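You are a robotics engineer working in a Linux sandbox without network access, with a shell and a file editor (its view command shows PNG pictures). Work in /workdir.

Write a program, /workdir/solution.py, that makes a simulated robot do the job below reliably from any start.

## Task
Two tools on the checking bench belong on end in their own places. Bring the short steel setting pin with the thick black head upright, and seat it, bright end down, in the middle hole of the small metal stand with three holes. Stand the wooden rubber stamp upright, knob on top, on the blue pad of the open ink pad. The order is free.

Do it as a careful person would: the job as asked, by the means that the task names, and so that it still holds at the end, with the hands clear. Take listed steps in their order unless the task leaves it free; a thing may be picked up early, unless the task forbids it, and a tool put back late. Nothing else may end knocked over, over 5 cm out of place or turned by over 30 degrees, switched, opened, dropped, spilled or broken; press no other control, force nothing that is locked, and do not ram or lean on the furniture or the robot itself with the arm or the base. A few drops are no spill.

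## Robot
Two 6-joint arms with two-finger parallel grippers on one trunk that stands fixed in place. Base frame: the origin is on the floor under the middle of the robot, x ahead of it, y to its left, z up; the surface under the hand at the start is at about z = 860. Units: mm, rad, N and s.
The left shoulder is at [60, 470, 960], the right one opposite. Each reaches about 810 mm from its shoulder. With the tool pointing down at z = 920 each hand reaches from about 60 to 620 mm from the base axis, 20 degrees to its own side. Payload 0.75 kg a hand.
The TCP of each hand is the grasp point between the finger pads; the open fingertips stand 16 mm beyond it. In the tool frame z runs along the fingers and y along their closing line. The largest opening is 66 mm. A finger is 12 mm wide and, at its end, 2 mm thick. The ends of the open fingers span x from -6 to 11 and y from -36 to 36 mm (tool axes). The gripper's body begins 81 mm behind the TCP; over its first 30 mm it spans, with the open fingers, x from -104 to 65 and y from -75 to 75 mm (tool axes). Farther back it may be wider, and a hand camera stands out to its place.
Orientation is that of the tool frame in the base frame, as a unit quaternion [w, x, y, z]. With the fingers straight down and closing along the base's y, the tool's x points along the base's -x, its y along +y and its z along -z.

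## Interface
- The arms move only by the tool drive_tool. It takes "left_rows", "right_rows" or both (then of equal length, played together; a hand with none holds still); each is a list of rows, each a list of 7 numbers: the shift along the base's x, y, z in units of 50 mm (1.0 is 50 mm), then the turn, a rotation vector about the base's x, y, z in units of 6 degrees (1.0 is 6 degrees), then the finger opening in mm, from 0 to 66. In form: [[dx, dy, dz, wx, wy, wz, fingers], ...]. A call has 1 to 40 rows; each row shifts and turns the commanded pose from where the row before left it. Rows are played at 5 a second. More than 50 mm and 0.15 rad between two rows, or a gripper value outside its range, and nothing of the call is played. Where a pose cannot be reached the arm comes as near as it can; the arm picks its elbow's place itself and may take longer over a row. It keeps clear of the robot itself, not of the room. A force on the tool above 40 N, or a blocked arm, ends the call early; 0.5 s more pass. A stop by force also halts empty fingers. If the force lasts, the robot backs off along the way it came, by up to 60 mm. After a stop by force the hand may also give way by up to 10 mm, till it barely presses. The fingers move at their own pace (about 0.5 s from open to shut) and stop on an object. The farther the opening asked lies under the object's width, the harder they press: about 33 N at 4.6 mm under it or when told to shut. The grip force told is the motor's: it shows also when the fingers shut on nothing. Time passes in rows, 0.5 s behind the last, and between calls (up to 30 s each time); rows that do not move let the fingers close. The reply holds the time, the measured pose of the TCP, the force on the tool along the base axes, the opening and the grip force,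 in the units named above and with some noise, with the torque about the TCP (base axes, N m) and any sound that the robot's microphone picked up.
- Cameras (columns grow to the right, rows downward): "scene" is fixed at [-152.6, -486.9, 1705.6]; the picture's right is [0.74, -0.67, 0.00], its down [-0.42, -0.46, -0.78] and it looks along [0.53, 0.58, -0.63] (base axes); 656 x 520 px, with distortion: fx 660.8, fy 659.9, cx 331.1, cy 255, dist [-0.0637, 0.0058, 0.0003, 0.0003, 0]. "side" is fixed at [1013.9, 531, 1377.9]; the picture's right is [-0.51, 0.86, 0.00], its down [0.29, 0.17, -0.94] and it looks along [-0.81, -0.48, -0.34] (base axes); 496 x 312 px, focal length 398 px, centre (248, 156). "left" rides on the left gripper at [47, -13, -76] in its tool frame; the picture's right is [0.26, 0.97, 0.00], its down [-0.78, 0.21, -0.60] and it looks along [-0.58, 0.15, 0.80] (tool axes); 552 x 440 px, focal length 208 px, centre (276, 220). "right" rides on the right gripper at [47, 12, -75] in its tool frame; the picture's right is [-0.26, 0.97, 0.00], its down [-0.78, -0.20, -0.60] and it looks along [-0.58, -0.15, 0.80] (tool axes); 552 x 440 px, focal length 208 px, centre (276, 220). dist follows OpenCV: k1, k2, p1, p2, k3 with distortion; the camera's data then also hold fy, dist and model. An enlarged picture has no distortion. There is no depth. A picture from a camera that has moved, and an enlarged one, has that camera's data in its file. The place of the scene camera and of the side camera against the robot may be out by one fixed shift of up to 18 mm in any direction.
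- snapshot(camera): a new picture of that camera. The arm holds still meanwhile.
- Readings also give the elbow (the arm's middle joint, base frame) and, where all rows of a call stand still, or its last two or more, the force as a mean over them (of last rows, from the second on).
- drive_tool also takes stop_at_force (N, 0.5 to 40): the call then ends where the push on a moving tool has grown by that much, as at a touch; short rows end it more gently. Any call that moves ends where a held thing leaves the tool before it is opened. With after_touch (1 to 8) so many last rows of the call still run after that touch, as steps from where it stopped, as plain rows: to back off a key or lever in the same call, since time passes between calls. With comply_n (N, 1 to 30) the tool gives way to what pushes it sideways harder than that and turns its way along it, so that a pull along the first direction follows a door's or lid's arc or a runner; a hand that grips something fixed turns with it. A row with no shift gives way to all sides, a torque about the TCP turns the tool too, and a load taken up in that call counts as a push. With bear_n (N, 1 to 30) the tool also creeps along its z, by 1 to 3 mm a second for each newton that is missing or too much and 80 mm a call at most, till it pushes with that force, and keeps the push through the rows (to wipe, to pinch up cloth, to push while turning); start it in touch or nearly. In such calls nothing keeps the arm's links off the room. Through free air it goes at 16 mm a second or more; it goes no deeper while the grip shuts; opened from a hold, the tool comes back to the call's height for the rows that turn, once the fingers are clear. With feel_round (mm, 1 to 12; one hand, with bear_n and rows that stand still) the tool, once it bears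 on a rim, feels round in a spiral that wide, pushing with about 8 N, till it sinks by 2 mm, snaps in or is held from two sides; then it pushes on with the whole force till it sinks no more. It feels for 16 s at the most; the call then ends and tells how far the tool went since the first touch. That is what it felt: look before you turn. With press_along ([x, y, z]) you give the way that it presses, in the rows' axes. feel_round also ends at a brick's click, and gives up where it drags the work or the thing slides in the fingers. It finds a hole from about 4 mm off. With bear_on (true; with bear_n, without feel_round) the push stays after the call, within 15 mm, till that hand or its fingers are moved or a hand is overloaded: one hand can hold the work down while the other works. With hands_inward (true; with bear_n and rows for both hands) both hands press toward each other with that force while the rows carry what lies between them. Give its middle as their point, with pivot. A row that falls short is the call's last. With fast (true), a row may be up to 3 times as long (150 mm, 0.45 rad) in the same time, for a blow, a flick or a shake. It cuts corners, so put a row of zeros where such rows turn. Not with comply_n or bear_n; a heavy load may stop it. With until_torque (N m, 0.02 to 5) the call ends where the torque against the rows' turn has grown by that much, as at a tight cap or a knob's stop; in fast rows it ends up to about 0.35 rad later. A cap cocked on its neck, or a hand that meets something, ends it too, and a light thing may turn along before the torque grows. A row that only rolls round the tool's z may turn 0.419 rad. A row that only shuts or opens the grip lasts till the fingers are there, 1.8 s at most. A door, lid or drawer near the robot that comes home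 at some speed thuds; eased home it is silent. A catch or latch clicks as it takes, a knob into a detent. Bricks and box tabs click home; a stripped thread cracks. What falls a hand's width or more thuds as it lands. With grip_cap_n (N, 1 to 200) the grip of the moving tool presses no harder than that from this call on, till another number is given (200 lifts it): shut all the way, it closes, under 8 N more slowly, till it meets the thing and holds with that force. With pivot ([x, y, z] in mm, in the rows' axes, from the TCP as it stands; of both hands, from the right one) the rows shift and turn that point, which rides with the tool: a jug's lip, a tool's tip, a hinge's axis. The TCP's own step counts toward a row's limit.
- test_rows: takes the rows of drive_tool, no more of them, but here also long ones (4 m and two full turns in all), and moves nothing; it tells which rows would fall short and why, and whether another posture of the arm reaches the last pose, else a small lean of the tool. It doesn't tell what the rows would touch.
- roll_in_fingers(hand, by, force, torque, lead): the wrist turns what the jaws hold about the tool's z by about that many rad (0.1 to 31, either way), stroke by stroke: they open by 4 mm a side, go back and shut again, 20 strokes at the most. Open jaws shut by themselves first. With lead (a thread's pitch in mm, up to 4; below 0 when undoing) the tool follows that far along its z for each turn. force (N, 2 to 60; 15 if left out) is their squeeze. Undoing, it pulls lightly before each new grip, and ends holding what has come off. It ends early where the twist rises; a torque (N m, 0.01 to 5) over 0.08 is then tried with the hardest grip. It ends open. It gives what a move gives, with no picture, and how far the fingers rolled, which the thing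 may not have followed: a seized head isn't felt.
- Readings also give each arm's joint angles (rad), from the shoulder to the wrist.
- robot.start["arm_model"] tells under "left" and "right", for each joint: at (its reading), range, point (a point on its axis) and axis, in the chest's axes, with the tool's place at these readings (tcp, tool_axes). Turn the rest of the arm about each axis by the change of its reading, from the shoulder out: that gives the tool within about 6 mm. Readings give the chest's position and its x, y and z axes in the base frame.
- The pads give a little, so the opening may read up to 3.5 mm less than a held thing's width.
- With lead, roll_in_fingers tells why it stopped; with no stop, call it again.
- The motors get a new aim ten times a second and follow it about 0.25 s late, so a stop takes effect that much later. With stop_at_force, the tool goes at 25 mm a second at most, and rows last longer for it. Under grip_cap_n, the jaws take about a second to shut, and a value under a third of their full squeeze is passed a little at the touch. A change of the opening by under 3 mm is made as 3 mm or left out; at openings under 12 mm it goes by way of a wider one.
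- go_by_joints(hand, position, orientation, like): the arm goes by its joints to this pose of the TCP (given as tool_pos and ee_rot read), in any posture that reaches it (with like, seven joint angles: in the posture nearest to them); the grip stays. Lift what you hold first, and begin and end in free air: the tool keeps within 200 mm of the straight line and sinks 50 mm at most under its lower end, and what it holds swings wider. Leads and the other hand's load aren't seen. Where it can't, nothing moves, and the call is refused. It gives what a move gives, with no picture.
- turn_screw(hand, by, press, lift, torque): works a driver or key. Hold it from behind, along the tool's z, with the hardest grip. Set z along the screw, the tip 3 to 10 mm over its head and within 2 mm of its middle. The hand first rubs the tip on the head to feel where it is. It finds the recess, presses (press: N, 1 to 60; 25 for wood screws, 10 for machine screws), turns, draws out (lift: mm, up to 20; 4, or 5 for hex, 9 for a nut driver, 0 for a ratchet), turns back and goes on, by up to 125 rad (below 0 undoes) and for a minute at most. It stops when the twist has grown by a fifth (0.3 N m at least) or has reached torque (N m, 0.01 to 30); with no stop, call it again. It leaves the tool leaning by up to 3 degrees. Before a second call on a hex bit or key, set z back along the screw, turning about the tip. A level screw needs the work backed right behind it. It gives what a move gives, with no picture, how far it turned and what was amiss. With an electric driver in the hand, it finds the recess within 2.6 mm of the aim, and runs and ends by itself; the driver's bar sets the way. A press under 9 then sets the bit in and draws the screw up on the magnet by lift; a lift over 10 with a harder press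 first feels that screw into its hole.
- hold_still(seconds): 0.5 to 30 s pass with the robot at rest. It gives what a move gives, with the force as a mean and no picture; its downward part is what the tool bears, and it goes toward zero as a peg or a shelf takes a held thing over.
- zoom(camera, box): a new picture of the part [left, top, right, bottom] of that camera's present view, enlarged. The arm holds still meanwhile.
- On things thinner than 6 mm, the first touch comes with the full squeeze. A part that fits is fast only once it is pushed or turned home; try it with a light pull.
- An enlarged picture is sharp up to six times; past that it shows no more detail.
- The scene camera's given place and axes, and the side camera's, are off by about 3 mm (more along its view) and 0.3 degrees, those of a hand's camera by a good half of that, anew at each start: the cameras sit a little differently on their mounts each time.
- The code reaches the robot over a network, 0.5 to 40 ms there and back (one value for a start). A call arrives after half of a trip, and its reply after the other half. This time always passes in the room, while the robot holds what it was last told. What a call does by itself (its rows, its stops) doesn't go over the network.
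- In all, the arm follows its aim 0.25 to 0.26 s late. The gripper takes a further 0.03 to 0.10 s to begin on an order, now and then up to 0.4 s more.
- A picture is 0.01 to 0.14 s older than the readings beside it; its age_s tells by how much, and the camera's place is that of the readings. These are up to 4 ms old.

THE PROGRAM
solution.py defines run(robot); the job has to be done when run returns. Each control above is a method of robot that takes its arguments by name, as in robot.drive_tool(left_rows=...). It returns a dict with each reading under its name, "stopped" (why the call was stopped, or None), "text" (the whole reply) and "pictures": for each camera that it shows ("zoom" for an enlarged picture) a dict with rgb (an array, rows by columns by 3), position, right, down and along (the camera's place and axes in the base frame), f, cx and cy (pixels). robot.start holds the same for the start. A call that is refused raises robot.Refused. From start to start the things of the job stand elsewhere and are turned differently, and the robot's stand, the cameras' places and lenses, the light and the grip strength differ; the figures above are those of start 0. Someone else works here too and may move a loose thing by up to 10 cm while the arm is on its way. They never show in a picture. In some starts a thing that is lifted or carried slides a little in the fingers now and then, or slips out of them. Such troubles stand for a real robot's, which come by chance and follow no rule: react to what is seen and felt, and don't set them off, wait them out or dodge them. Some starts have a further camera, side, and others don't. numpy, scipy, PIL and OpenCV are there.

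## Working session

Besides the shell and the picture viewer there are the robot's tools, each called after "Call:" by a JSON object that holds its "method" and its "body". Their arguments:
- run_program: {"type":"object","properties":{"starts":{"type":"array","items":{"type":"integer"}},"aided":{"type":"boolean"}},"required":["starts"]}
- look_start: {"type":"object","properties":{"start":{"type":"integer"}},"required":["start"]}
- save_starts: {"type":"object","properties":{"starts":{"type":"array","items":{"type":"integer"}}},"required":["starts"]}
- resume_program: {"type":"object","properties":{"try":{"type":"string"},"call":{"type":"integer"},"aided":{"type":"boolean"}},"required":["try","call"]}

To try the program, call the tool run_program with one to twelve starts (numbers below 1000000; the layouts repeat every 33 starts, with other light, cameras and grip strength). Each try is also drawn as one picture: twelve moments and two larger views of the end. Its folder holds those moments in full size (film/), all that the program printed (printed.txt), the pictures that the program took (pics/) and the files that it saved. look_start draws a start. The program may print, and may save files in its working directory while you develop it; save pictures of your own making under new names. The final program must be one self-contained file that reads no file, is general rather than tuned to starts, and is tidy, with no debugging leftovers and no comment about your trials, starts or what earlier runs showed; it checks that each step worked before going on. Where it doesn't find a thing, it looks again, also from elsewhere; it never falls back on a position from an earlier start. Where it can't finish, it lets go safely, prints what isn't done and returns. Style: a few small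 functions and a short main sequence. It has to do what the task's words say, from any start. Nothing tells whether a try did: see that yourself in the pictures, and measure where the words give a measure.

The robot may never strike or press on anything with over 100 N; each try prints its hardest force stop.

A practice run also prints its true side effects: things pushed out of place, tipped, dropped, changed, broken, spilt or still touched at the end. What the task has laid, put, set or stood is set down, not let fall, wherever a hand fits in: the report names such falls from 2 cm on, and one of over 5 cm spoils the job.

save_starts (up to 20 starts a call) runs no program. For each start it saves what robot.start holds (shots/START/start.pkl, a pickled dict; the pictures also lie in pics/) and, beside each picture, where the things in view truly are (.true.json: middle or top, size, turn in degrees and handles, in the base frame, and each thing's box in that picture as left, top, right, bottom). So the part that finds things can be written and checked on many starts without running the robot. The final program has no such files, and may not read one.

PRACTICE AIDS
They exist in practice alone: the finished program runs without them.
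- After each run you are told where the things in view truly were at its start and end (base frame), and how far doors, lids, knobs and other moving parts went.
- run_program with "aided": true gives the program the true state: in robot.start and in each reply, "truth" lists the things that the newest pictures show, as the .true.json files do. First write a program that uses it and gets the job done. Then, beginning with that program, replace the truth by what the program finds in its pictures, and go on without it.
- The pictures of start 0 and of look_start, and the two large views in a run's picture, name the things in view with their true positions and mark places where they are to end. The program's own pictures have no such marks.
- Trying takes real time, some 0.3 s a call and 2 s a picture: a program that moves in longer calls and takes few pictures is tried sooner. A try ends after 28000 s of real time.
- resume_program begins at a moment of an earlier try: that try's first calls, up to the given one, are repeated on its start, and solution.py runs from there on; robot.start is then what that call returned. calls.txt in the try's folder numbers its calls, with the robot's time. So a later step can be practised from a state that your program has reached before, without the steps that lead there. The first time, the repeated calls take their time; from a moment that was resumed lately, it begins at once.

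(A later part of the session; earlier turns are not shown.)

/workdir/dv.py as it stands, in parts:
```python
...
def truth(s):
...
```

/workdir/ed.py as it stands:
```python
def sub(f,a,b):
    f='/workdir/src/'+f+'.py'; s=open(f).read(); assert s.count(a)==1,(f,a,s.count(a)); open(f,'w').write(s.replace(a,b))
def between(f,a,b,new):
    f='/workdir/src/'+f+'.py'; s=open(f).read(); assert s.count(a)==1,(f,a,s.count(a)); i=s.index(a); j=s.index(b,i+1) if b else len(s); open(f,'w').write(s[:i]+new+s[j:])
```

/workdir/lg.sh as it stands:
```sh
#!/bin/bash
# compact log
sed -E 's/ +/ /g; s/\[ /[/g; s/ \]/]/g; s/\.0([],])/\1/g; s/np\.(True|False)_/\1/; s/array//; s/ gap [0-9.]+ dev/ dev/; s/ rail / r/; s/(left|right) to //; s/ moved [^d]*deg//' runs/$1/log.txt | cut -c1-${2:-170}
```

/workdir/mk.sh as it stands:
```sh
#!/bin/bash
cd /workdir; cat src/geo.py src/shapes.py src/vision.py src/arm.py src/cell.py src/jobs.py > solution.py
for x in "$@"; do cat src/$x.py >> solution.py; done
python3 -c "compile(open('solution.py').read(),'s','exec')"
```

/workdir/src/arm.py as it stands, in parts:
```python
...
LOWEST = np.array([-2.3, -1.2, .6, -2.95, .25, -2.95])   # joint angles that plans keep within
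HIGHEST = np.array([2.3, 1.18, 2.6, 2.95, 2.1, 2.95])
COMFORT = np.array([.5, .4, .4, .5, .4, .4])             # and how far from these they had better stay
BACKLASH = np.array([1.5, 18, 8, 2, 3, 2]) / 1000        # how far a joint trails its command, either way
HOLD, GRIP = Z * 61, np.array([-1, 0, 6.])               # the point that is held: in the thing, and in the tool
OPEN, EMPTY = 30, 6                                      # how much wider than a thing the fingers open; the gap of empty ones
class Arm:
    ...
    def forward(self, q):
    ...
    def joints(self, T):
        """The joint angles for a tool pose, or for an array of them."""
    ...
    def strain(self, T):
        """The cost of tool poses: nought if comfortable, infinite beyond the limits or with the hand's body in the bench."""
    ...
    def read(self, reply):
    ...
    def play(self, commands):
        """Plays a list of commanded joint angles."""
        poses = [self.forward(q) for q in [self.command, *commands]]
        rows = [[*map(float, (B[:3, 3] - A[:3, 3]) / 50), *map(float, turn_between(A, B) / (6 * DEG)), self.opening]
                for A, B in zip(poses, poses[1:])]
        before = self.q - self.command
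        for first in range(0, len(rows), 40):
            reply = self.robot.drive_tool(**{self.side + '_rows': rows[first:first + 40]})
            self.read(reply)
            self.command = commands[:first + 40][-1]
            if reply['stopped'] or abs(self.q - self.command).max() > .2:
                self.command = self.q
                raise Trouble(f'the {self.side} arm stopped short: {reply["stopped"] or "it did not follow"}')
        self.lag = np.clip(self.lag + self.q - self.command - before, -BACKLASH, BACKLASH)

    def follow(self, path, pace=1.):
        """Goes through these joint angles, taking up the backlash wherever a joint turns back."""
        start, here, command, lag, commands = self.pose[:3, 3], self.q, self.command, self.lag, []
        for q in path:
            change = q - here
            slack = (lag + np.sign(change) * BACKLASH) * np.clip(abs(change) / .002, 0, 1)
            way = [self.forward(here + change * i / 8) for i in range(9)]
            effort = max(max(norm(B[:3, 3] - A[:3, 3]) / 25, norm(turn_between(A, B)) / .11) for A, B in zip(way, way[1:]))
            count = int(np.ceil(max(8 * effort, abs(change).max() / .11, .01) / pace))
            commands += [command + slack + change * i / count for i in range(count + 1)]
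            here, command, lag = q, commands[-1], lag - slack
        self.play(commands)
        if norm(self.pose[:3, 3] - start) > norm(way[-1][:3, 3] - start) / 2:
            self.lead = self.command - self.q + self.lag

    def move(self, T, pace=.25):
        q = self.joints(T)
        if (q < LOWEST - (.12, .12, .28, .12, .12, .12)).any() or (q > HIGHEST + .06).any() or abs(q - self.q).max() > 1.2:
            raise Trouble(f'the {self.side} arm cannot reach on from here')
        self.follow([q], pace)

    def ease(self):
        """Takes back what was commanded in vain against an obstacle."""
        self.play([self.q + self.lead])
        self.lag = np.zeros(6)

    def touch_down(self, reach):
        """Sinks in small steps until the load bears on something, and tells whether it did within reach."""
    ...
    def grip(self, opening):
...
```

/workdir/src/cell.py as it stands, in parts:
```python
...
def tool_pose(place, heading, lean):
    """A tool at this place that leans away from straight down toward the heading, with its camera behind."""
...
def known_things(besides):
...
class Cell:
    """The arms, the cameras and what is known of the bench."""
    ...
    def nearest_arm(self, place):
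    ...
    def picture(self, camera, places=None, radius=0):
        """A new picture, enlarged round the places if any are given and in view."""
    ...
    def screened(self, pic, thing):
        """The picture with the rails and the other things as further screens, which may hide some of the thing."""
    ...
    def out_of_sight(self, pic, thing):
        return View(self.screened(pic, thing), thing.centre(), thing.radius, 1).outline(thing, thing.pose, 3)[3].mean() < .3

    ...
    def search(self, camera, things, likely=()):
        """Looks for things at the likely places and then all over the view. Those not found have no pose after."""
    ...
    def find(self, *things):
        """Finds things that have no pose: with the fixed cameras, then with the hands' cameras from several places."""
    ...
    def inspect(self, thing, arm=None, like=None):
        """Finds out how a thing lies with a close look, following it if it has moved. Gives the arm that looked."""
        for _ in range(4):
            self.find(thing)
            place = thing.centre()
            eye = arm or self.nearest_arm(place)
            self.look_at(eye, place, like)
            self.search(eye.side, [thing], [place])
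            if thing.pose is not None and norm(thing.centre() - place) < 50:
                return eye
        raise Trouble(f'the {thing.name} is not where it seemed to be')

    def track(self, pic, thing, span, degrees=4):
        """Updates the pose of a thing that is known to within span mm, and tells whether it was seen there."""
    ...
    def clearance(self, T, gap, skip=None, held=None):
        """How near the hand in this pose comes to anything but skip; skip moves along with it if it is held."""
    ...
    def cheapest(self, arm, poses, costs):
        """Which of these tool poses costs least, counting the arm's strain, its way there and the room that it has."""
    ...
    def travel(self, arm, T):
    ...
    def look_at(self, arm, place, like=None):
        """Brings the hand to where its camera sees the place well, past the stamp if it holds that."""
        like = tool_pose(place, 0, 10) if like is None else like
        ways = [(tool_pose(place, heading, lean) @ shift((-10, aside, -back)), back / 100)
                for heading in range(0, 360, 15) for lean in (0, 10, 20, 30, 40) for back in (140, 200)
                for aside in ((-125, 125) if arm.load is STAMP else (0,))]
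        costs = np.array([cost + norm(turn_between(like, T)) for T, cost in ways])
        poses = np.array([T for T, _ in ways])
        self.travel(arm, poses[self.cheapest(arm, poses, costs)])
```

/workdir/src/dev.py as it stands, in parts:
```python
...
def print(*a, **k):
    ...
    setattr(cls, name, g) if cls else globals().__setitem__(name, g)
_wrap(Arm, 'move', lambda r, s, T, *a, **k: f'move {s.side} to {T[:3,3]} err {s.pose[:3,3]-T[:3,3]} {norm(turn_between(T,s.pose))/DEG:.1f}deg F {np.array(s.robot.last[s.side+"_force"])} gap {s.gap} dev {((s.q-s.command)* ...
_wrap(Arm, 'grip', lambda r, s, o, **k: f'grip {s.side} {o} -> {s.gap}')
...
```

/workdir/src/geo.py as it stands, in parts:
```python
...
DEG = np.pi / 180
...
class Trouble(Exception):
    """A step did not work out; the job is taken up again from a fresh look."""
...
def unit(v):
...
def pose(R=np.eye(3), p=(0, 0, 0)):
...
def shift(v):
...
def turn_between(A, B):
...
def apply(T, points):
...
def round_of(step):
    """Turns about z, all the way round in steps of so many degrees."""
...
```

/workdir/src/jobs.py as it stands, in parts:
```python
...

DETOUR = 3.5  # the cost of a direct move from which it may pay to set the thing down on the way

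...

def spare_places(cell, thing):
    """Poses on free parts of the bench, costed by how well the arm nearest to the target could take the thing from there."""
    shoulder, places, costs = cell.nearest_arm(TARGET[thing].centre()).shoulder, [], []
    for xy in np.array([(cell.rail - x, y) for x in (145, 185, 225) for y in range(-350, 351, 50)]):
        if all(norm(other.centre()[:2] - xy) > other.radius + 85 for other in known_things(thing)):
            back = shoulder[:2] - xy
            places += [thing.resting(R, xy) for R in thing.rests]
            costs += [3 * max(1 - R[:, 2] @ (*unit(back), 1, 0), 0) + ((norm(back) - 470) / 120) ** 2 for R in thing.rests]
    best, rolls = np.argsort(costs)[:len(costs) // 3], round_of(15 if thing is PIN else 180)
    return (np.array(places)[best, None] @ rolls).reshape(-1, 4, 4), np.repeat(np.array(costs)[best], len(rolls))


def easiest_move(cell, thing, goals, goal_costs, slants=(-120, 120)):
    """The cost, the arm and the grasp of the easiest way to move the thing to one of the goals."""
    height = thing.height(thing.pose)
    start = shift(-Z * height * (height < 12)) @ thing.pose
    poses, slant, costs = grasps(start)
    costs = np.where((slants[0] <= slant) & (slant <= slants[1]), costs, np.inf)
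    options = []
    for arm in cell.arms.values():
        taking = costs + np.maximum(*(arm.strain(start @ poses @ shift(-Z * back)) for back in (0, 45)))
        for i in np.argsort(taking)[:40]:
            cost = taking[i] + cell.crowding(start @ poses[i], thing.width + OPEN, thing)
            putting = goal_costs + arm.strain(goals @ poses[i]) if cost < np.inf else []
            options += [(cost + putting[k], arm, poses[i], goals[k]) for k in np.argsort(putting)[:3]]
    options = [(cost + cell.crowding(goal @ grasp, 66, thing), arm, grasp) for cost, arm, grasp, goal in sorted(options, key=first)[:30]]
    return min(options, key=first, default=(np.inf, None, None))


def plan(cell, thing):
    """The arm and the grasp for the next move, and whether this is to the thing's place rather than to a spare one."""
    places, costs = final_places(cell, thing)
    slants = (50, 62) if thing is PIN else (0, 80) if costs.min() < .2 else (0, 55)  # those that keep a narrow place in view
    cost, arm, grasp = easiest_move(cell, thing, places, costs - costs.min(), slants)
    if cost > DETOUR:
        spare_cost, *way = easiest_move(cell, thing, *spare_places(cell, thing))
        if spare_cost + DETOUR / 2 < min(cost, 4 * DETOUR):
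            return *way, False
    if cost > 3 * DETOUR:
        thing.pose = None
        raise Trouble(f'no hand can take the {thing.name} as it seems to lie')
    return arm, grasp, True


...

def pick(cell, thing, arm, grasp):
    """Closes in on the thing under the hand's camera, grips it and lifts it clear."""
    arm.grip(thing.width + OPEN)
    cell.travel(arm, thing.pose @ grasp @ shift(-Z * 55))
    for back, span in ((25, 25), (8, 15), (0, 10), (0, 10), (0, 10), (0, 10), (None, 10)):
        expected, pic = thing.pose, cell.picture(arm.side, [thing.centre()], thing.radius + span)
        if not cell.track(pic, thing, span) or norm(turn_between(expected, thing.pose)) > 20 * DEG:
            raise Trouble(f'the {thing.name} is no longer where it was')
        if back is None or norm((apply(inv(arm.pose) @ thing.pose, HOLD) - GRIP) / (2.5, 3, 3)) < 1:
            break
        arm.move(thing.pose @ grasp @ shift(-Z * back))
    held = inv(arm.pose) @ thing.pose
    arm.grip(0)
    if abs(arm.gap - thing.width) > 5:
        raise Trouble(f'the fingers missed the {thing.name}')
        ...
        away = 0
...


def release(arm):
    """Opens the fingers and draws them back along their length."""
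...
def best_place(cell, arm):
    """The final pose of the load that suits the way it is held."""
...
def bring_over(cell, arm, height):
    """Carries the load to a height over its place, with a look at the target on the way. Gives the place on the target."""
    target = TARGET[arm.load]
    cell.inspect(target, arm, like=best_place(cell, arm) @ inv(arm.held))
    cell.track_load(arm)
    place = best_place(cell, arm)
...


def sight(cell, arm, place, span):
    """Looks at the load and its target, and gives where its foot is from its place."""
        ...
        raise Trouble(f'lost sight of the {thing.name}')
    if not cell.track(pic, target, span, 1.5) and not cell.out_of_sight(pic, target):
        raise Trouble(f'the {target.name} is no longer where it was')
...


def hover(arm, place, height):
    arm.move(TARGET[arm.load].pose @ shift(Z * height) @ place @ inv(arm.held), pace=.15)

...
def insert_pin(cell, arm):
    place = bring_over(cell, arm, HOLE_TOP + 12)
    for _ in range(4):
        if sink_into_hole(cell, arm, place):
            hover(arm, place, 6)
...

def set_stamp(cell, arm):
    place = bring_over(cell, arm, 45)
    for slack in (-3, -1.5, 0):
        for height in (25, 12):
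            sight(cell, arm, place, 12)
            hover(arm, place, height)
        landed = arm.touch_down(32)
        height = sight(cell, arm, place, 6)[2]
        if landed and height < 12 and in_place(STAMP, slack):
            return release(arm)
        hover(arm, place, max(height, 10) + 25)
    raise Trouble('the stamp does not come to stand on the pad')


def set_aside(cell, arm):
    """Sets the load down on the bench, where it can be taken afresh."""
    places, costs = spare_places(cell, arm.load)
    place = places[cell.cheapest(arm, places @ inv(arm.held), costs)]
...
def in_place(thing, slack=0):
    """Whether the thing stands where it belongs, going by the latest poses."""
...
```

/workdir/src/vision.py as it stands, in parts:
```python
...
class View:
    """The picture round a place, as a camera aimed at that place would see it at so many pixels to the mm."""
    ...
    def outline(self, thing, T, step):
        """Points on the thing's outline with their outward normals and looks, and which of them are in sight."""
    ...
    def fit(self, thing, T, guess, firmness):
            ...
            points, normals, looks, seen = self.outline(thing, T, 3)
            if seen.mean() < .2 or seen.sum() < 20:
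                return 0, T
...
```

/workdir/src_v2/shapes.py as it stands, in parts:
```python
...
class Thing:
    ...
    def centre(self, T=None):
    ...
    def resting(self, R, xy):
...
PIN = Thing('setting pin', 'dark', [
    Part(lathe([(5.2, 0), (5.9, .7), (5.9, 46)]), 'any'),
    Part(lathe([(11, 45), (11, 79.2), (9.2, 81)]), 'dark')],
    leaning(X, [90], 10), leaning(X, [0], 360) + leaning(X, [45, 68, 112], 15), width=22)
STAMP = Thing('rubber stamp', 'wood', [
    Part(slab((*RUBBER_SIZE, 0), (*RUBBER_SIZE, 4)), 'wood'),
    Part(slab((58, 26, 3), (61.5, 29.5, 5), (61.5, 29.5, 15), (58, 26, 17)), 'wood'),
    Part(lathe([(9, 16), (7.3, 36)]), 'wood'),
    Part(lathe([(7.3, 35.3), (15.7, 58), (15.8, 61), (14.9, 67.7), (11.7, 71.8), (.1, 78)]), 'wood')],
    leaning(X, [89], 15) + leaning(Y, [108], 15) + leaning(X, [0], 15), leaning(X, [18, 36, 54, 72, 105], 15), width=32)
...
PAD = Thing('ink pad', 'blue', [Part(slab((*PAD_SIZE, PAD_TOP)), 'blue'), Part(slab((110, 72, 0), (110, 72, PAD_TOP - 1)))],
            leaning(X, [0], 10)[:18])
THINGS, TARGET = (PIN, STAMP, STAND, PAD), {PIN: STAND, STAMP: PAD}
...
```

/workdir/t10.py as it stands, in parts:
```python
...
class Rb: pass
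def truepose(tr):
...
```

```bash
cd /workdir; export OMP_NUM_THREADS=1; cp -r src src_v3; cat > e6.py <<'E'
from ed import *
# arm
sub('arm',"BACKLASH = np.array([1.5, 18, 8, 2, 3, 2]) / 1000 ","BACKLASH = np.array([3, 19, 8, 3, 3, 3]) / 1000   ")
sub('arm',"        before = self.q - self.command\n","")
sub('arm',"""        for first in range(0, len(rows), 40):
            reply = self.robot.drive_tool(**{self.side + '_rows': rows[first:first + 40]})
            self.read(reply)
            self.command = commands[:first + 40][-1]""","""        for i in range(0, len(rows), 40):
            reply = self.robot.drive_tool(**{self.side + '_rows': rows[i:i + 40]})
            self.read(reply)
            self.command = commands[:i + 40][-1]""")
sub('arm',"                self.command = self.q\n","                self.command, self.lag = self.q, np.zeros(6)\n")
sub('arm',"        self.lag = np.clip(self.lag + self.q - self.command - before, -BACKLASH, BACKLASH)\n","")
between('arm',"    def follow(self","    def ease(self",'''    def follow(self, path, pace=1.):
        """Goes through these joint angles, taking up the backlash where a joint turns back. Tells whether it got on."""
        start, here, command, commands = self.pose[:3, 3], self.q, self.command, []
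        for q in path:
            change = q - here
            slack = (self.lag + np.sign(change) * BACKLASH) * np.clip(abs(change) / .002, 0, 1)
            way = [self.forward(here + change * i / 8) for i in range(9)]
            effort = max(max(norm(B[:3, 3] - A[:3, 3]) / 25, norm(turn_between(A, B)) / .11) for A, B in zip(way, way[1:]))
            count = int(np.ceil(max(8 * effort, abs(change).max() / .11, .01) / pace))
            commands += [command + slack + change * i / count for i in range(count + 1)]
            here, command, self.lag = q, commands[-1], self.lag - slack
        self.play(commands)
        got_on = norm(self.pose[:3, 3] - start) > norm(way[-1][:3, 3] - start) / 2
        if got_on:
            self.lead = self.command - self.q + self.lag
        return got_on

    def move(self, T, pace=.25):
        q = self.joints(T)
        if (q < LOWEST - (.12, .12, .28, .12, .12, .12)).any() or (q > HIGHEST + .06).any() or abs(q - self.q).max() > 1.2:
            raise Trouble(f'the {self.side} arm cannot reach on from here')
        return self.follow([q], pace)

''')
# vision
sub('vision',"if seen.mean() < .2 or seen.sum() < 20:","if seen.sum() < max(20, .2 * len(seen)):")
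# cell
sub('cell',"        return View(self.screened(pic, thing), thing.centre(), thing.radius, 1).outline(thing, thing.pose, 3)[3].mean() < .3",
"        seen = View(self.screened(pic, thing), thing.centre(), thing.radius, 1).outline(thing, thing.pose, 3)[3]\n        return seen.sum() <= .3 * len(seen)")
between('cell',"        for _ in range(4):\n            self.find(thing)","            self.search(eye.side",'''        for heading in (None, None, 60, -60):
            self.find(thing)
            place = thing.centre()
            eye = arm or self.nearest_arm(place)
            self.look_at(eye, place, like if heading is None else tool_pose(place, heading, 20))
''')
between('cell',"        costs = np.array([cost + norm(turn_between(like, T))","        self.travel(arm, poses[self.cheapest",'''        poses = np.array([T for T, _ in ways])
        costs = np.array([cost + norm(turn_between(like, T)) for T, cost in ways])
        if self.rail:  # from behind its edge, the rail may hide the place
            costs += np.maximum((poses @ arm.mount)[:, 0, 3] + 25 - self.rail, 0) / 40
''')
# jobs
between('jobs',"def spare_places(","def easiest_move(",'''def spare_places(cell, thing):
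    """Poses on free parts of the bench, costed by how well the arm nearest to the target could take the thing from there."""
    near = thing if TARGET[thing].pose is None else TARGET[thing]
    shoulder, places, costs = cell.nearest_arm(near.centre()).shoulder, [], []
    for xy in np.array([(cell.rail - x, y) for x in (145, 185, 225) for y in range(-350, 351, 50)]):
        if all(norm(other.centre()[:2] - xy) > other.radius + 85 for other in known_things(thing)):
            back = shoulder[:2] - xy
            top = np.append(unit(back), 0) if thing is PIN else np.append(unit(back) / 3, 1)  # where its top had best point
            places += [thing.resting(R, xy) for R in thing.rests]
            costs += [3 * max(1 - R[:3, 2] @ top, 0) + ((norm(back) - 470) / 120) ** 2 for R in thing.rests]
    best, rolls = np.argsort(costs)[:len(costs) // 2], round_of(15 if thing is PIN else 180)
    return (np.array(places)[best, None] @ rolls).reshape(-1, 4, 4), np.repeat(np.array(costs)[best], len(rolls))


''')
sub('jobs',"    slants = (50, 62) if thing is PIN else (0, 80) if costs.min() < .2 else (0, 55)  # those that keep a narrow place in view\n    cost, arm, grasp = easiest_move(cell, thing, places, costs - costs.min(), slants)",
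"    cost, arm, grasp = easiest_move(cell, thing, places, costs - costs.min(), SLANTS[thing])")
sub('jobs',"DETOUR = 3.5  # the cost of a direct move from which it may pay to set the thing down on the way",
"SLANTS = {PIN: (50, 62), STAMP: (0, 30)}  # the slants of grasp at which the camera sees the thing's foot and its place\nDETOUR = 3.5                              # the cost of a direct move from which it may pay to set the thing down on the way")
between('jobs',"def pick(","    held = inv(arm.pose) @ thing.pose",'''def close_in(cell, thing, arm, grasp):
    """Steers the open fingers round the thing by the hand's camera, till they are there or rest on something."""
    stalls = 0
    for back, span in ((25, 25), (8, 15), (0, 10), (0, 10), (0, 10), (0, 10), (None, 10)):
        expected, pic = thing.pose, cell.picture(arm.side, [thing.centre()], thing.radius + span)
        if not cell.track(pic, thing, span) or norm(turn_between(expected, thing.pose)) > 20 * DEG:
            raise Trouble(f'the {thing.name} is no longer where it was')
        miss = norm((apply(inv(arm.pose) @ thing.pose, HOLD) - GRIP) / (2.5, 3, 3))
        if miss < 1 or back is None or stalls == 2:
            break
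        stalls = 0 if arm.move(thing.pose @ grasp @ shift(-Z * back)) else stalls + 1
    if stalls:
        arm.ease()
    if miss > 3.5:
        raise Trouble(f'the fingers do not get round the {thing.name}')


def pick(cell, thing, arm, grasp):
    """Grips the thing and lifts it clear of the bench and the rail."""
    arm.grip(thing.width + OPEN)
    cell.travel(arm, thing.pose @ grasp @ shift(-Z * 55))
    close_in(cell, thing, arm, grasp)
''')
sub('jobs',"    target = TARGET[arm.load]\n    cell.inspect(","    target = TARGET[arm.load]\n    cell.find(target)\n    cell.inspect(")
between('jobs',"    if not cell.track(pic, target, span, 1.5) and not","def hover(",'''    seen = cell.track(pic, target, span, 1.5)
    offset = (inv(target.pose) @ thing.pose)[:3, 3] - place[:3, 3]
    if not seen and offset[2] > 8 and not cell.out_of_sight(pic, target):
        raise Trouble(f'the {target.name} is no longer where it was')
    return offset


''')
between('jobs',"def set_stamp(","def set_aside(",'''def set_stamp(cell, arm):
    place = bring_over(cell, arm, 55)
    for slack in (-3, -1.5, 0):
        for height, span in ((38, 25), (22, 12), (10, 12)):
            sight(cell, arm, place, span)
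            hover(arm, place, height)
        landed = arm.touch_down(32)
        height = sight(cell, arm, place, 6)[2]
        if landed and height < 10 and in_place(STAMP, slack):
            return release(arm)
        if landed and height > 20:  # it has caught on the rail
            place = inv(PAD.pose) @ shift(-4 * X) @ PAD.pose @ place
        hover(arm, place, 50)
    raise Trouble('the stamp does not come to stand on the pad')


''')
E
python3 e6.py; sed -i "s/^_wrap(Arm, 'move', lambda r, s, T, \*a, \*\*k: f'move {s.side}/_wrap(Arm, 'move', lambda r, s, T, *a, **k: f'move{\"\" if r else \"!\"} {s.side}/" src/dev.py; ./mk.sh dev; cat > t21.py <<'E'
from t10 import *
for s in S:
    rb=Rb(); rb.start=start(s); tr=truth(s); cell=Cell(rb); truepose(tr); cell.rail=tr['pin stand']['centre'][0]+83; out=[]
    for th in (PIN,STAMP):
        o=''
        for k in range(4):
            arm,g,d=plan(cell,th); p0=th.pose
            o+=f'{arm.side[0]}{np.arccos(-g[2,2])/DEG*np.sign(g[2,0]*-1+1e-9):.0f}c{cell.clearance(th.pose@g,th.width+OPEN,th):.0f}'
            arm.q=arm.joints(th.pose@g); arm.load,arm.held=th,inv(g)
            if d: th.pose=best_place(cell,arm)
            else: pl,c=spare_places(cell,th); th.pose=pl[cell.cheapest(arm,pl@g,c)]
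            o+=f'/{cell.clearance(th.pose@g,66,th):.0f}s{arm.strain(th.pose@g):.1f}'+('' if d else f'>{th.centre()[:2].round()}{"U" if th.pose[2,2]>.9 else "L"} ')
            arm.load=arm.held=None
            if d: break
        out.append(o)
    print(s,f"tilt {tr['rubber stamp']['tilt']}",*out,sep=' | ')
E
python3 t21.py
```

```text
0 | tilt 43 | r55c2/17s0.0 | l62c2/37s0.0>[368. 100.]U l0c51/51s0.0
2 | tilt 43 | r55c2/17s0.0 | l62c2/37s0.0>[368. 100.]U l0c51/51s0.0
3 | tilt 43 | r55c2/17s0.0 | l80c1/5s0.0>[338.   0.]U l15c48/48s0.0
4 | tilt 43 | r55c2/17s0.0 | l80c1/5s0.0>[338.   0.]U l15c48/48s0.0
6 | tilt 43 | r55c2/17s0.0 | l62c2/37s0.0>[368. 100.]U l0c51/51s0.0
8 | tilt 43 | r55c2/17s0.0 | l80c1/5s0.0>[338. 100.]U l0c51/51s0.0
9 | tilt 0 | r55c2/17s0.0 | l30c8/26s0.0
10 | tilt 43 | r55c2/17s0.0 | l80c1/5s0.0>[338.  50.]U l0c51/51s0.0
11 | tilt 43 | r55c2/17s0.0 | l62c2/37s0.0>[288.  50.]U l0c51/51s0.0
12 | tilt 56 | r55c2/17s0.0 | l70c5/10s0.0>[368. 250.]U l0c51/51s0.0
13 | tilt 43 | r55c2/17s0.0 | l80c1/5s0.0>[338. 100.]U l0c51/51s0.0
14 | tilt 43 | r55c2/17s0.0 | l62c2/37s0.0>[368. 100.]U l0c51/29s0.0
15 | tilt 43 | r55c2/17s0.0 | l80c1/5s0.0>[368. 100.]U l0c51/20s0.0
16 | tilt 43 | r55c2/17s0.0 | l62c2/37s0.0>[378. 100.]U l0c51/51s0.0
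17 | tilt 43 | r55c2/17s0.0 | l80c1/5s0.0>[288.  50.]U l0c51/51s0.0
18 | tilt 43 | r55c2/17s0.0 | l55c3/46s0.0>[288.  50.]U l0c51/51s0.0
19 | tilt 43 | r55c2/17s0.0 | l80c1/5s0.0>[288.  50.]U l0c51/26s0.0
20 | tilt 43 | r55c2/17s0.0 | l62c2/37s0.0>[288.   0.]U l0c51/51s0.0
22 | tilt 43 | r55c2/17s0.0 | l62c2/37s0.0>[418. 150.]U l0c51/31s0.0
23 | tilt 30 | r55c2/17s0.0 | l-55c5/21s0.0>[288.  50.]U l0c51/51s0.0
25 | tilt 43 | r55c2/17s0.0 | l62c2/37s0.0>[368. 100.]U l0c51/51s0.0
26 | tilt 43 | r55c2/17s0.0 | l80c-5/5s0.0>[338. 100.]U l0c51/51s0.0
27 | tilt 43 | r55c2/17s0.0 | l80c1/5s0.0>[338. 100.]U l0c51/51s0.0
28 | tilt 43 | r55c2/17s0.0 | l62c2/37s0.0>[368. 100.]U l0c51/51s0.0
29 | tilt 43 | r55c2/17s0.0 | l80c1/5s0.0>[338.   0.]U l15c48/48s0.0
30 | tilt 50 | r55c2/17s0.0 | l55c5/46s0.0>[368. 100.]U l0c51/20s0.0
32 | tilt 43 | r55c2/17s0.0 | l80c1/5s0.0>[368. 100.]U l0c51/51s0.0
```

Call:
{"method": "run_program", "body": {"starts": [30,45,37,59,23,19], "aided": true}}

```text
start 30: the program ran to its end; ended at 308 s after 245 calls; force stops 0; side effects: none; picture: runs/021_start30/film.png
truly, at the start (base frame, mm): setting pin middle [484.0, -69.0, 871.0], turned -89.0 degrees; middle pin stand hole top [430.0, -220.0, 872.0], turned -90.0 degrees; rubber stamp middle [485.0, 77.0, 895.0], turned -72.0 degrees; ink pad top [522.0, 168.0, 874.0], turned -167.0 degrees; left battery catch middle [650.0, -558.0, 1077.0], turned to 0.0 degrees (shut 0.0, open 50.0); battery pack middle [650.0, -590.0, 1096.0], turned -90.0 degrees; right battery catch middle [650.0, -622.0, 1077.0], turned to 0.0 degrees (shut 0.0, open 50.0); pin stand middle [430.0, -220.0, 879.0], turned -90.0 degrees; scanner tool head middle [649.0, -592.0, 965.0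], turned -90.0 degrees; left bench drawer middle [398.0, 397.0, 741.0], slid to 0.0 (shut 0.0, open 360.0)
truly, at the end (base frame, mm): setting pin middle [432.0, -218.0, 912.0], turned 82.0 degrees; middle pin stand hole top [431.0, -219.0, 872.0], turned -90.0 degrees; rubber stamp middle [491.0, 168.0, 914.0], turned -77.0 degrees; ink pad top [522.0, 169.0, 874.0], turned -167.0 degrees; left battery catch middle [650.0, -558.0, 1077.0], turned to 0.0 degrees (shut 0.0, open 50.0); battery pack middle [650.0, -590.0, 1096.0], turned -90.0 degrees; right battery catch middle [650.0, -622.0, 1077.0], turned to 0.0 degrees (shut 0.0, open 50.0); pin stand middle [431.0, -219.0, 879.0], turned -90.0 degrees; scanner switch middle [614.0, -582.0, 905.0], slid to 0.0 (shut 0.0, open 16.0); left bench drawer middle [398.0, 397.0, 741.0], slid to 0.0 (shut 0.0, open 360.0); scanner tool head middle [649.0, -592.0, 965.0], turned -90.0 degrees
truly, parts that move: left battery catch turns from 0 (shut) to 50 (open) degrees: 0 at the start, 0 to 0 on the way, 0 at the end; right battery catch turns from 0 (shut) to 50 (open) degrees: 0 at the start, 0 to 0 on the way, 0 at the end; left bench drawer slides from 0 (shut) to 360 (open) mm: 0 at the start, 0 to 0 on the way, 0 at the end; middle bench drawer slides from 0 (shut) to 360 (open) mm: 0 at the start, 0 to 0 on the way, 0 at the end; scanner switch slides from 0 (shut) to 16 (open) mm: 0 at the start, 0 to 0 on the way, 0 at the end
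the stamp does not come to stand on the pad
the stamp does not come to stand on the pad

start 45: the program ran to its end; ended at 974 s after 872 calls; force stops 0; side effects: none; picture: runs/021_start45/film.png
truly, at the start (base frame, mm): setting pin middle [484.0, -119.0, 871.0], turned -89.0 degrees; middle pin stand hole top [430.0, -270.0, 872.0], turned -90.0 degrees; rubber stamp middle [480.0, 19.0, 893.0], turned -91.0 degrees; ink pad top [332.0, 78.0, 874.0], turned -104.0 degrees; pin stand middle [430.0, -270.0, 879.0], turned -90.0 degrees; left bench drawer middle [398.0, 347.0, 741.0], slid to 0.0 (shut 0.0, open 360.0)
truly, at the end (base frame, mm): middle pin stand hole top [430.0, -270.0, 872.0], turned -90.0 degrees; rubber stamp middle [326.0, 82.0, 913.0], turned -98.0 degrees; ink pad top [332.0, 79.0, 874.0], turned -104.0 degrees; pin stand middle [430.0, -270.0, 879.0], turned -90.0 degrees; left battery catch middle [650.0, -609.0, 1077.0], turned to 0.0 degrees (shut 0.0, open 50.0); battery pack middle [650.0, -640.0, 1096.0], turned -90.0 degrees; right battery catch middle [650.0, -672.0, 1077.0], turned to 0.0 degrees (shut 0.0, open 50.0); scanner switch middle [614.0, -632.0, 905.0], slid to 0.0 (shut 0.0, open 16.0); left bench drawer middle [398.0, 347.0, 741.0], slid to 0.0 (shut 0.0, open 360.0); scanner tool head middle [649.0, -642.0, 965.0], turned -90.0 degrees
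truly, parts that move: left bench drawer slides from 0 (shut) to 360 (open) mm: 0 at the start, 0 to 0 on the way, 0 at the end; middle bench drawer slides from 0 (shut) to 360 (open) mm: 0 at the start, 0 to 0 on the way, 0 at the end; scanner switch slides from 0 (shut) to 16 (open) mm: 0 at the start, 0 to 0 on the way, 0 at the end; left battery catch turns from 0 (shut) to 50 (open) degrees: 0 at the start, 0 to 0 on the way, 0 at the end; right battery catch turns from 0 (shut) to 50 (open) degrees: 0 at the start, 0 to 0 on the way, 0 at the end
the right arm stopped short: stopped in row 14 (right hand): the held thing left the tool; the commanded pose is now the measured one
the setting pin is not where it seemed to be
the setting pin is not where it seemed to be
the setting pin is no longer where it was
the setting pin is no longer where it was
the setting pin is no longer where it was
the setting pin is no longer where it was
the setting pin is no longer where it was
the setting pin is no longer where it was
no hand can take the setting pin as it seems to lie
the setting pin is not where it seemed to be
the setting pin is no longer where it was
no hand can take the setting pin as it seems to lie
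the setting pin is no longer where it was
no hand can take the setting pin as it seems to lie
the setting pin is no longer where it was
not done: the setting pin is not in its place

start 37: the program ran to its end; ended at 174 s after 124 calls; force stops 0; side effects: none; picture: runs/021_start37/film.png
truly, at the start (base frame, mm): setting pin middle [534.0, -69.0, 871.0], turned -89.0 degrees; middle pin stand hole top [480.0, -220.0, 872.0], turned -90.0 degrees; rubber stamp middle [542.0, 70.0, 897.0], turned -90.0 degrees; ink pad top [311.0, 172.0, 874.0], turned -99.0 degrees; left battery catch middle [700.0, -558.0, 1077.0], turned to 0.0 degrees (shut 0.0, open 50.0); pin stand middle [480.0, -220.0, 879.0], turned -90.0 degrees; ink pad middle [347.0, 166.0, 868.0], turned -99.0 degrees; battery pack middle [700.0, -590.0, 1096.0], turned -90.0 degrees; right battery catch middle [700.0, -622.0, 1077.0], turned to 0.0 degrees (shut 0.0, open 50.0); left bench drawer middle [448.0, 397.0, 741.0], slid to 0.0 (shut 0.0, open 360.0)
truly, at the end (base frame, mm): setting pin middle [483.0, -219.0, 912.0], turned 82.0 degrees; middle pin stand hole top [482.0, -219.0, 872.0], turned -90.0 degrees; rubber stamp middle [309.0, 173.0, 913.0], turned -99.0 degrees; ink pad top [311.0, 172.0, 874.0], turned -99.0 degrees; ink pad middle [347.0, 166.0, 868.0], turned -99.0 degrees; pin stand middle [482.0, -219.0, 879.0], turned -90.0 degrees; left battery catch middle [700.0, -558.0, 1077.0], turned to 0.0 degrees (shut 0.0, open 50.0); battery pack middle [700.0, -590.0, 1096.0], turned -90.0 degrees; right battery catch middle [700.0, -622.0, 1077.0], turned to 0.0 degrees (shut 0.0, open 50.0); left bench drawer middle [448.0, 397.0,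 741.0], slid to 0.0 (shut 0.0, open 360.0)
truly, parts that move: left battery catch turns from 0 (shut) to 50 (open) degrees: 0 at the start, 0 to 0 on the way, 0 at the end; right battery catch turns from 0 (shut) to 50 (open) degrees: 0 at the start, 0 to 0 on the way, 0 at the end; left bench drawer slides from 0 (shut) to 360 (open) mm: 0 at the start, 0 to 0 on the way, 0 at the end; middle bench drawer slides from 0 (shut) to 360 (open) mm: 0 at the start, 0 to 0 on the way, 0 at the end; scanner switch slides from 0 (shut) to 16 (open) mm: 0 at the start, 0 to 0 on the way, 0 at the end

start 59: the program ran to its end; ended at 209 s after 164 calls; force stops 0; side effects: none; picture: runs/021_start59/film.png
truly, at the start (base frame, mm): setting pin middle [534.0, -119.0, 871.0], turned -89.0 degrees; middle pin stand hole top [480.0, -270.0, 872.0], turned -90.0 degrees; rubber stamp middle [542.0, 20.0, 897.0], turned -90.0 degrees; ink pad top [458.0, 252.0, 874.0], turned -20.0 degrees; pin stand middle [480.0, -270.0, 879.0], turned -90.0 degrees; ink pad middle [471.0, 286.0, 868.0], turned -20.0 degrees; left battery catch middle [700.0, -608.0, 1077.0], turned to 0.0 degrees (shut 0.0, open 50.0); battery pack middle [700.0, -640.0, 1096.0], turned -90.0 degrees
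truly, at the end (base frame, mm): setting pin middle [481.0, -270.0, 912.0], turned 65.0 degrees; middle pin stand hole top [480.0, -270.0, 872.0], turned -90.0 degrees; rubber stamp middle [456.0, 251.0, 913.0], turned -21.0 degrees; ink pad top [458.0, 252.0, 874.0], turned -20.0 degrees; ink pad middle [471.0, 286.0, 868.0], turned -20.0 degrees; pin stand middle [480.0, -270.0, 879.0], turned -90.0 degrees; left battery catch middle [700.0, -608.0, 1077.0], turned to 0.0 degrees (shut 0.0, open 50.0); battery pack middle [700.0, -640.0, 1096.0], turned -90.0 degrees
truly, parts that move: left battery catch turns from 0 (shut) to 50 (open) degrees: 0 at the start, 0 to 0 on the way, 0 at the end; middle bench drawer slides from 0 (shut) to 360 (open) mm: 0 at the start, 0 to 0 on the way, 0 at the end; scanner switch slides from 0 (shut) to 16 (open) mm: 0 at the start, 0 to 0 on the way, 0 at the end; left bench drawer slides from 0 (shut) to 360 (open) mm: 0 at the start, 0 to 0 on the way, 0 at the end

start 23: the program ran to its end; ended at 169 s after 129 calls; force stops 0; side effects: none; picture: runs/021_start23/film.png
truly, at the start (base frame, mm): setting pin middle [484.0, -69.0, 871.0], turned -89.0 degrees; middle pin stand hole top [430.0, -220.0, 872.0], turned -90.0 degrees; rubber stamp middle [502.0, 54.0, 900.0], turned -104.0 degrees; ink pad top [421.0, 199.0, 874.0], turned -171.0 degrees; left battery catch middle [650.0, -558.0, 1077.0], turned to 0.0 degrees (shut 0.0, open 50.0); battery pack middle [650.0, -590.0, 1096.0], turned -90.0 degrees; right battery catch middle [650.0, -622.0, 1077.0], turned to 0.0 degrees (shut 0.0, open 50.0); pin stand middle [430.0, -220.0, 879.0], turned -90.0 degrees; scanner switch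 middle [614.0, -582.0, 905.0], slid to 0.0 (shut 0.0, open 16.0); ink pad middle [426.0, 163.0, 868.0], turned -171.0 degrees; scanner tool head middle [649.0, -592.0, 965.0], turned -90.0 degrees; left bench drawer middle [398.0, 397.0, 741.0], slid to 0.0 (shut 0.0, open 360.0)
truly, at the end (base frame, mm): setting pin middle [434.0, -218.0, 912.0], turned 81.0 degrees; middle pin stand hole top [434.0, -218.0, 872.0], turned -90.0 degrees; rubber stamp middle [424.0, 194.0, 913.0], turned 8.0 degrees; ink pad top [421.0, 199.0, 874.0], turned -171.0 degrees; left battery catch middle [650.0, -558.0, 1077.0], turned to 0.0 degrees (shut 0.0, open 50.0); battery pack middle [650.0, -590.0, 1096.0], turned -90.0 degrees; right battery catch middle [650.0, -622.0, 1077.0], turned to 0.0 degrees (shut 0.0, open 50.0); pin stand middle [434.0, -218.0, 879.0], turned -90.0 degrees; ink pad middle [426.0, 163.0, 868.0], turned -171.0 degrees; left bench drawer middle [398.0, 397.0, 741.0], slid to 0.0 (shut 0.0, open 360.0); scanner tool head middle [649.0, -592.0, 965.0], turned -90.0 degrees
truly, parts that move: left battery catch turns from 0 (shut) to 50 (open) degrees: 0 at the start, 0 to 0 on the way, 0 at the end; right battery catch turns from 0 (shut) to 50 (open) degrees: 0 at the start, 0 to 0 on the way, 0 at the end; scanner switch slides from 0 (shut) to 16 (open) mm: 0 at the start, 0 to 0 on the way, 0 at the end; left bench drawer slides from 0 (shut) to 360 (open) mm: 0 at the start, 0 to 0 on the way, 0 at the end; middle bench drawer slides from 0 (shut) to 360 (open) mm: 0 at the start, 0 to 0 on the way, 0 at the end

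start 19: the program ran to its end; ended at 156 s after 122 calls; force stops 0; side effects: none; picture: runs/021_start19/film.png
truly, at the start (base frame, mm): setting pin middle [484.0, -119.0, 871.0], turned -89.0 degrees; middle pin stand hole top [430.0, -270.0, 872.0], turned -90.0 degrees; rubber stamp middle [492.0, 20.0, 897.0], turned -90.0 degrees; ink pad top [467.0, 172.0, 874.0], turned 142.0 degrees; pin stand middle [430.0, -270.0, 879.0], turned -90.0 degrees; left battery catch middle [650.0, -608.0, 1077.0], turned to 0.0 degrees (shut 0.0, open 50.0); battery pack middle [650.0, -640.0, 1096.0], turned -90.0 degrees; right battery catch middle [650.0, -672.0, 1077.0], turned to 0.0 degrees (shut 0.0, open 50.0); left bench drawer middle [398.0, 347.0, 741.0], slid to 0.0 (shut 0.0, open 360.0); scanner tool head middle [649.0, -642.0, 965.0], turned -90.0 degrees
truly, at the end (base frame, mm): setting pin middle [430.0, -268.0, 912.0], turned 63.0 degrees; middle pin stand hole top [429.0, -269.0, 872.0], turned -90.0 degrees; rubber stamp middle [463.0, 172.0, 913.0], turned -37.0 degrees; ink pad top [467.0, 172.0, 874.0], turned 142.0 degrees; pin stand middle [429.0, -269.0, 879.0], turned -90.0 degrees; left battery catch middle [650.0, -608.0, 1077.0], turned to 0.0 degrees (shut 0.0, open 50.0); battery pack middle [650.0, -640.0, 1096.0], turned -90.0 degrees; right battery catch middle [650.0, -672.0, 1077.0], turned to 0.0 degrees (shut 0.0, open 50.0); scanner tool head middle [649.0, -642.0, 965.0], turned -90.0 degrees
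truly, parts that move: left battery catch turns from 0 (shut) to 50 (open) degrees: 0 at the start, 0 to 0 on the way, 0 at the end; right battery catch turns from 0 (shut) to 50 (open) degrees: 0 at the start, 0 to 0 on the way, 0 at the end; left bench drawer slides from 0 (shut) to 360 (open) mm: 0 at the start, 0 to 0 on the way, 0 at the end; middle bench drawer slides from 0 (shut) to 360 (open) mm: 0 at the start, 0 to 0 on the way, 0 at the end; scanner switch slides from 0 (shut) to 16 (open) mm: 0 at the start, 0 to 0 on the way, 0 at the end
```

```bash
cd /workdir; ./lg.sh 021_start45 175 | head -75
```

```text
[1 0] RAIL 519.0
[2 0] fit#0 examine g pin q=0.61 c=[487.2 -125.6 861.7] tilt 92 true [484, -119, 871] tilt 90 yaw -89.0
[3 0] fit#1 examine stamp q=0.59 c=[483.1 13.3 885.1] tilt 55 true [480, 19, 893] tilt 56 yaw -91.0
[4 0] fit#2 examine stand q=0.64 c=[430.2 -285.5 858.8] tilt 1 true [430, -270, 879] tilt 0 yaw -90.0
[5 0] fit#3 examine k pad q=0.62 c=[334. 72.9 856.8] tilt 0 true [332, 78, 874] tilt None yaw -104.0
[6 5.7] swing [475.7 -120.1 1011.8] z [17. 0. -98.] q [0.7 0.6 0.8 -0.1 1.6 0.7] err [-1.8 -3.1 -8.7] r519.0 dev [-0. -29. 53. 6. -21. 1.]
[8 5.7] fit#4 examine g pin q=0.72 c=[483.6 -118. 866.8] tilt 86 true [484, -119, 871] tilt 90 yaw -89.0
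[8 5.7] RAIL 514.0
[8 5.7] CONFIRMED right setting pin False
[8 5.7] COST 0.9
[8 5.7] PLAN right 55 direct True
[9 7.8] grip right 52 -> 52.0
[10 14.8] swing [432.9 -119.8 921.3] z [51. 2. -86.] q [0.9 0.4 1.6 -0.5 0.9 -2.] err [1.5 3.2 1.2] r514.0 dev [-2. 39. -17. 19. 36. -10.]
[11 14.8] fit#5 track g pin q=0.71 c=[480.8 -119.9 862.7] tilt 86 true [484, -119, 871] tilt 90 yaw -89.0
[12 16.9] move [445. -121. 891.] err [-0.8 -1.4 1.3] 0.3deg F [1.8 2.6 6.2] dev [2. -6. -12. 25. 36. -26.]
[13 16.9] fit#6 track g pin q=0.68 c=[481.4 -120.9 862.3] tilt 85 true [484, -119, 871] tilt 90 yaw -89.0
[14 18.7] move [455. -121.8 876.9] err [-0.5 0.2 0.4] 0.3deg F [-11.6 -12.1 1.3] dev [4. -5. 2. 17. 43. -14.]
[15 18.7] fit#7 track g pin q=0.63 c=[481.5 -121.4 865.6] tilt 86 true [484, -119, 871] tilt 90 yaw -89.0
[16 20] move [458.8 -122.1 872.8] err [-1.1 1.6 1.3] 0.5deg F [-2.4 1.8 9.7] dev [5. -7. -18. 37. 45. -35.]
[17 20] fit#8 track g pin q=0.64 c=[482.1 -121.4 865.1] tilt 86 true [484, -119, 871] tilt 90 yaw -89.0
[18 21.3] move! [459.3 -122.1 872.1] err [-0.9 1.9 1.5] 0.8deg F [-0.4 2.3 11.3] dev [3. -12. -14. 33. 38. -38.]
[19 21.3] fit#9 track g pin q=0.65 c=[482.1 -121.9 866.2] tilt 87 true [484, -119, 871] tilt 90 yaw -89.0
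[20 22.2] EASE
[21 23.5] grip right 0 -> 21.1
[22 25.5] move [426.6 -119.5 880.6] err [-1.5 -1.5 -5.9] 1.0deg F [12.3 13.3 -7.1] dev [-2. 40. -16. 32. 33. -27.]
[23 27.8] move [425.1 -121. 919.7] err [-0.5 0.9 -1.2] 0.6deg F [0.5 0.4 -11.4] dev [-1. 41. 3. 26. 25. -28.]
[24 27.8] fit#10 track_load g pin q=0.69 c=[446. -117.7 911.2] tilt 89 true [448, -115, 915] tilt 89 yaw -86.0
[24 27.8] HELD True [-3.4 -0.9 5.9] axis [-84. 2. -54.] gap 21.1
[25 31.8] STOPPED stopped in row 14 (right hand): the held thing left the tool; the commanded pose is now the measured one | t: 31.8
left_tool_pos: [300.2, 470.1, 1156.9]
left_ee_rot: [-0.005, 0, 1, 0]
left_force: [-0.2, -0.2, 0.2]
left_ft_torque: [-0.01, 0.03, -0.02]
left_finger_gap: 66.0
left_finger_force: 0.0
left_joint angles: [0, -0.335, 0, 1.587, 0, 1.901, -0.002]
left_elbow: [18.1, 469.9, 1262.9]
right_tool_pos: [402.2, -164.7, 956.9]
right_ee_rot: [-0.156, 0.787, -0.543, 0.25]
right_force: [-3.4, -5.
[25 31.8] PRINT the right arm stopped short: stopped in row 14 (right hand): the held thing left the tool; the commanded pose is now the measured one
[26 32.9] grip right 0 -> 0.0
[27 34.9] grip right 66 -> 66.0
[28 37.8] move [371.6 -163.5 1012.8] err [0.1 2. -3.6] 0.5deg F [1.2 0.5 -9.3] dev [-1. 28. 8. -8. -9. 5.]
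[29 42.5] swing [402.4 -177.5 1010.6] z [17. -0. -98.] q [0.8 0.2 1.4 -0.1 1.3 0.8] err [-0.5 0.7 0.4] r514.0 dev [15. 12. -27. -25. 38. 15.]
[31 42.5] fit#11 examine g pin q=0.29 c=[435.2 -209.3 893.5] tilt 71 true [577, -139, 871] tilt 90 yaw 26.0
[32 42.5] fit#12 examine g pin q=0.36 c=[443.9 3.8 886.1] tilt 118 true [577, -139, 871] tilt 90 yaw 26.0
[33 42.5] fit#13 examine g pin q=0.34 c=[426.5 -263.6 893.4] tilt 45 true [577, -139, 871] tilt 90 yaw 26.0
[34 42.5] fit#14 examine g pin q=0.31 c=[423.1 -296.8 898.9] tilt 49 true [577, -139, 871] tilt 90 yaw 26.0
[35 42.5] fit#15 examine g pin q=0.28 c=[433.7 -327.1 874.] tilt 68 true [577, -139, 871] tilt 90 yaw 26.0
[36 42.5] fit#16 examine g pin q=0.51 c=[505.6 -126.4 887.2] tilt 95 true [577, -139, 871] tilt 90 yaw 26.0
[36 42.5] RAIL 496.0
[37 47.8] swing [467.1 -126.4 1022.2] z [34. -0. -94.] q [0.8 0.4 1.1 -0.3 1.3 0.8] err [1.5 -0.2 -0.7] r496.0 dev [5. 20. -38. -15. 51. 8.]
[39 47.8] fit#17 examine g pin q=0.00 c=[536.7 -104.4 886.4] tilt 90 true [577, -139, 871] tilt 90 yaw 26.0
[40 47.8] fit#18 examine g pin q=0.24 c=[426. -322.6 877.] tilt 51 true [577, -139, 871] tilt 90 yaw 26.0
[41 47.8] fit#19 examine g pin q=0.25 c=[437.4 -278.2 882.] tilt 50 true [577, -139, 871] tilt 90 yaw 26.0
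[42 47.8] fit#20 examine g pin q=0.25 c=[427.5 -257.1 892.1] tilt 115 true [577, -139, 871] tilt 90 yaw 26.0
[43 47.8] fit#21 examine g pin q=0.28 c=[500.1 2.2 886.7] tilt 47 true [577, -139, 871] tilt 90 yaw 26.0
[44 47.8] fit#22 examine g pin q=0.25 c=[515.4 -309.7 878.7] tilt 49 true [577, -139, 871] tilt 90 yaw 26.0
[45 55.8] swing [300. -470. 1150.] z [0. 0. -100.] q [0. -0.3 1.6 0. 1.9 0.] err [-0.5 4.1 1.9] r496.0 dev [31. 33. -40. -24. 16. 33.]
[46 55.8] RAIL 519.0
[47 55.8] fit#23 examine g pin q=0.33 c=[441.5 -303.6 899.2] tilt 44 true [577, -139, 871] tilt 90 yaw 26.0
[48 55.8] fit#24 examine g pin q=0.26 c=[440.1 -263.6 900.8] tilt 52 true [577, -139, 871] tilt 90 yaw 26.0
[49 55.8] fit#25 examine g pin q=0.19 c=[435. -317.7 883.9] tilt 49 true [577, -139, 871] tilt 90 yaw 26.0
[50 55.8] fit#26 examine g pin q=0.29 c=[448.2 13.3 900.8] tilt 114 true [577, -139, 871] tilt 90 yaw 26.0
[51 55.8] fit#27 examine g pin q=0.24 c=[242.7 -438.1 863.4] tilt 67 true [577, -139, 871] tilt 90 yaw 26.0
[53 55.8] fit#28 examine g pin q=0.37 c=[355.8 130.8 873.2] tilt 113 true [577, -139, 871] tilt 90 yaw 26.0
[54 55.8] fit#29 examine g pin q=0.31 c=[445.4 -200.2 874.1] tilt 107 true [577, -139, 871] tilt 90 yaw 26.0
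[55 55.8] fit#30 examine g pin q=0.32 c=[404.6 115.9 896.8] tilt 91 true [577, -139, 871] tilt 90 yaw 26.0
[56 55.8] fit#31 examine g pin q=0.08 c=[408.2 -337.1 874.6] tilt 111 true [577, -139, 871] tilt 90 yaw 26.0
[57 55.8] fit#32 examine g pin q=0.00 c=[408.6 -377. 861.4] tilt 112 true [577, -139, 871] tilt 90 yaw 26.0
[58 65.6] swing [385.5 -130. 1079.6] z [17. -0. -98.] q [0.9 0.3 1.1 -0.1 1.6 0.8] err [6.4 -6.1 -6.2] r519.0 dev [5. 25. -51. -16. 59. 1.]
[60 65.6] fit#33 examine g pin q=0.26 c=[499.4 17.9 898.5] tilt 111 true [577, -139, 871] tilt 90 yaw 26.0
[61 65.6] fit#34 examine g pin q=0.31 c=[425.1 -296.7 898.3] tilt 51 true [577, -139, 871] tilt 90 yaw 26.0
[62 65.6] fit#35 examine g pin q=0.24 c=[428.2 -309.9 879.3] tilt 49 true [577, -139, 871] tilt 90 yaw 26.0
```

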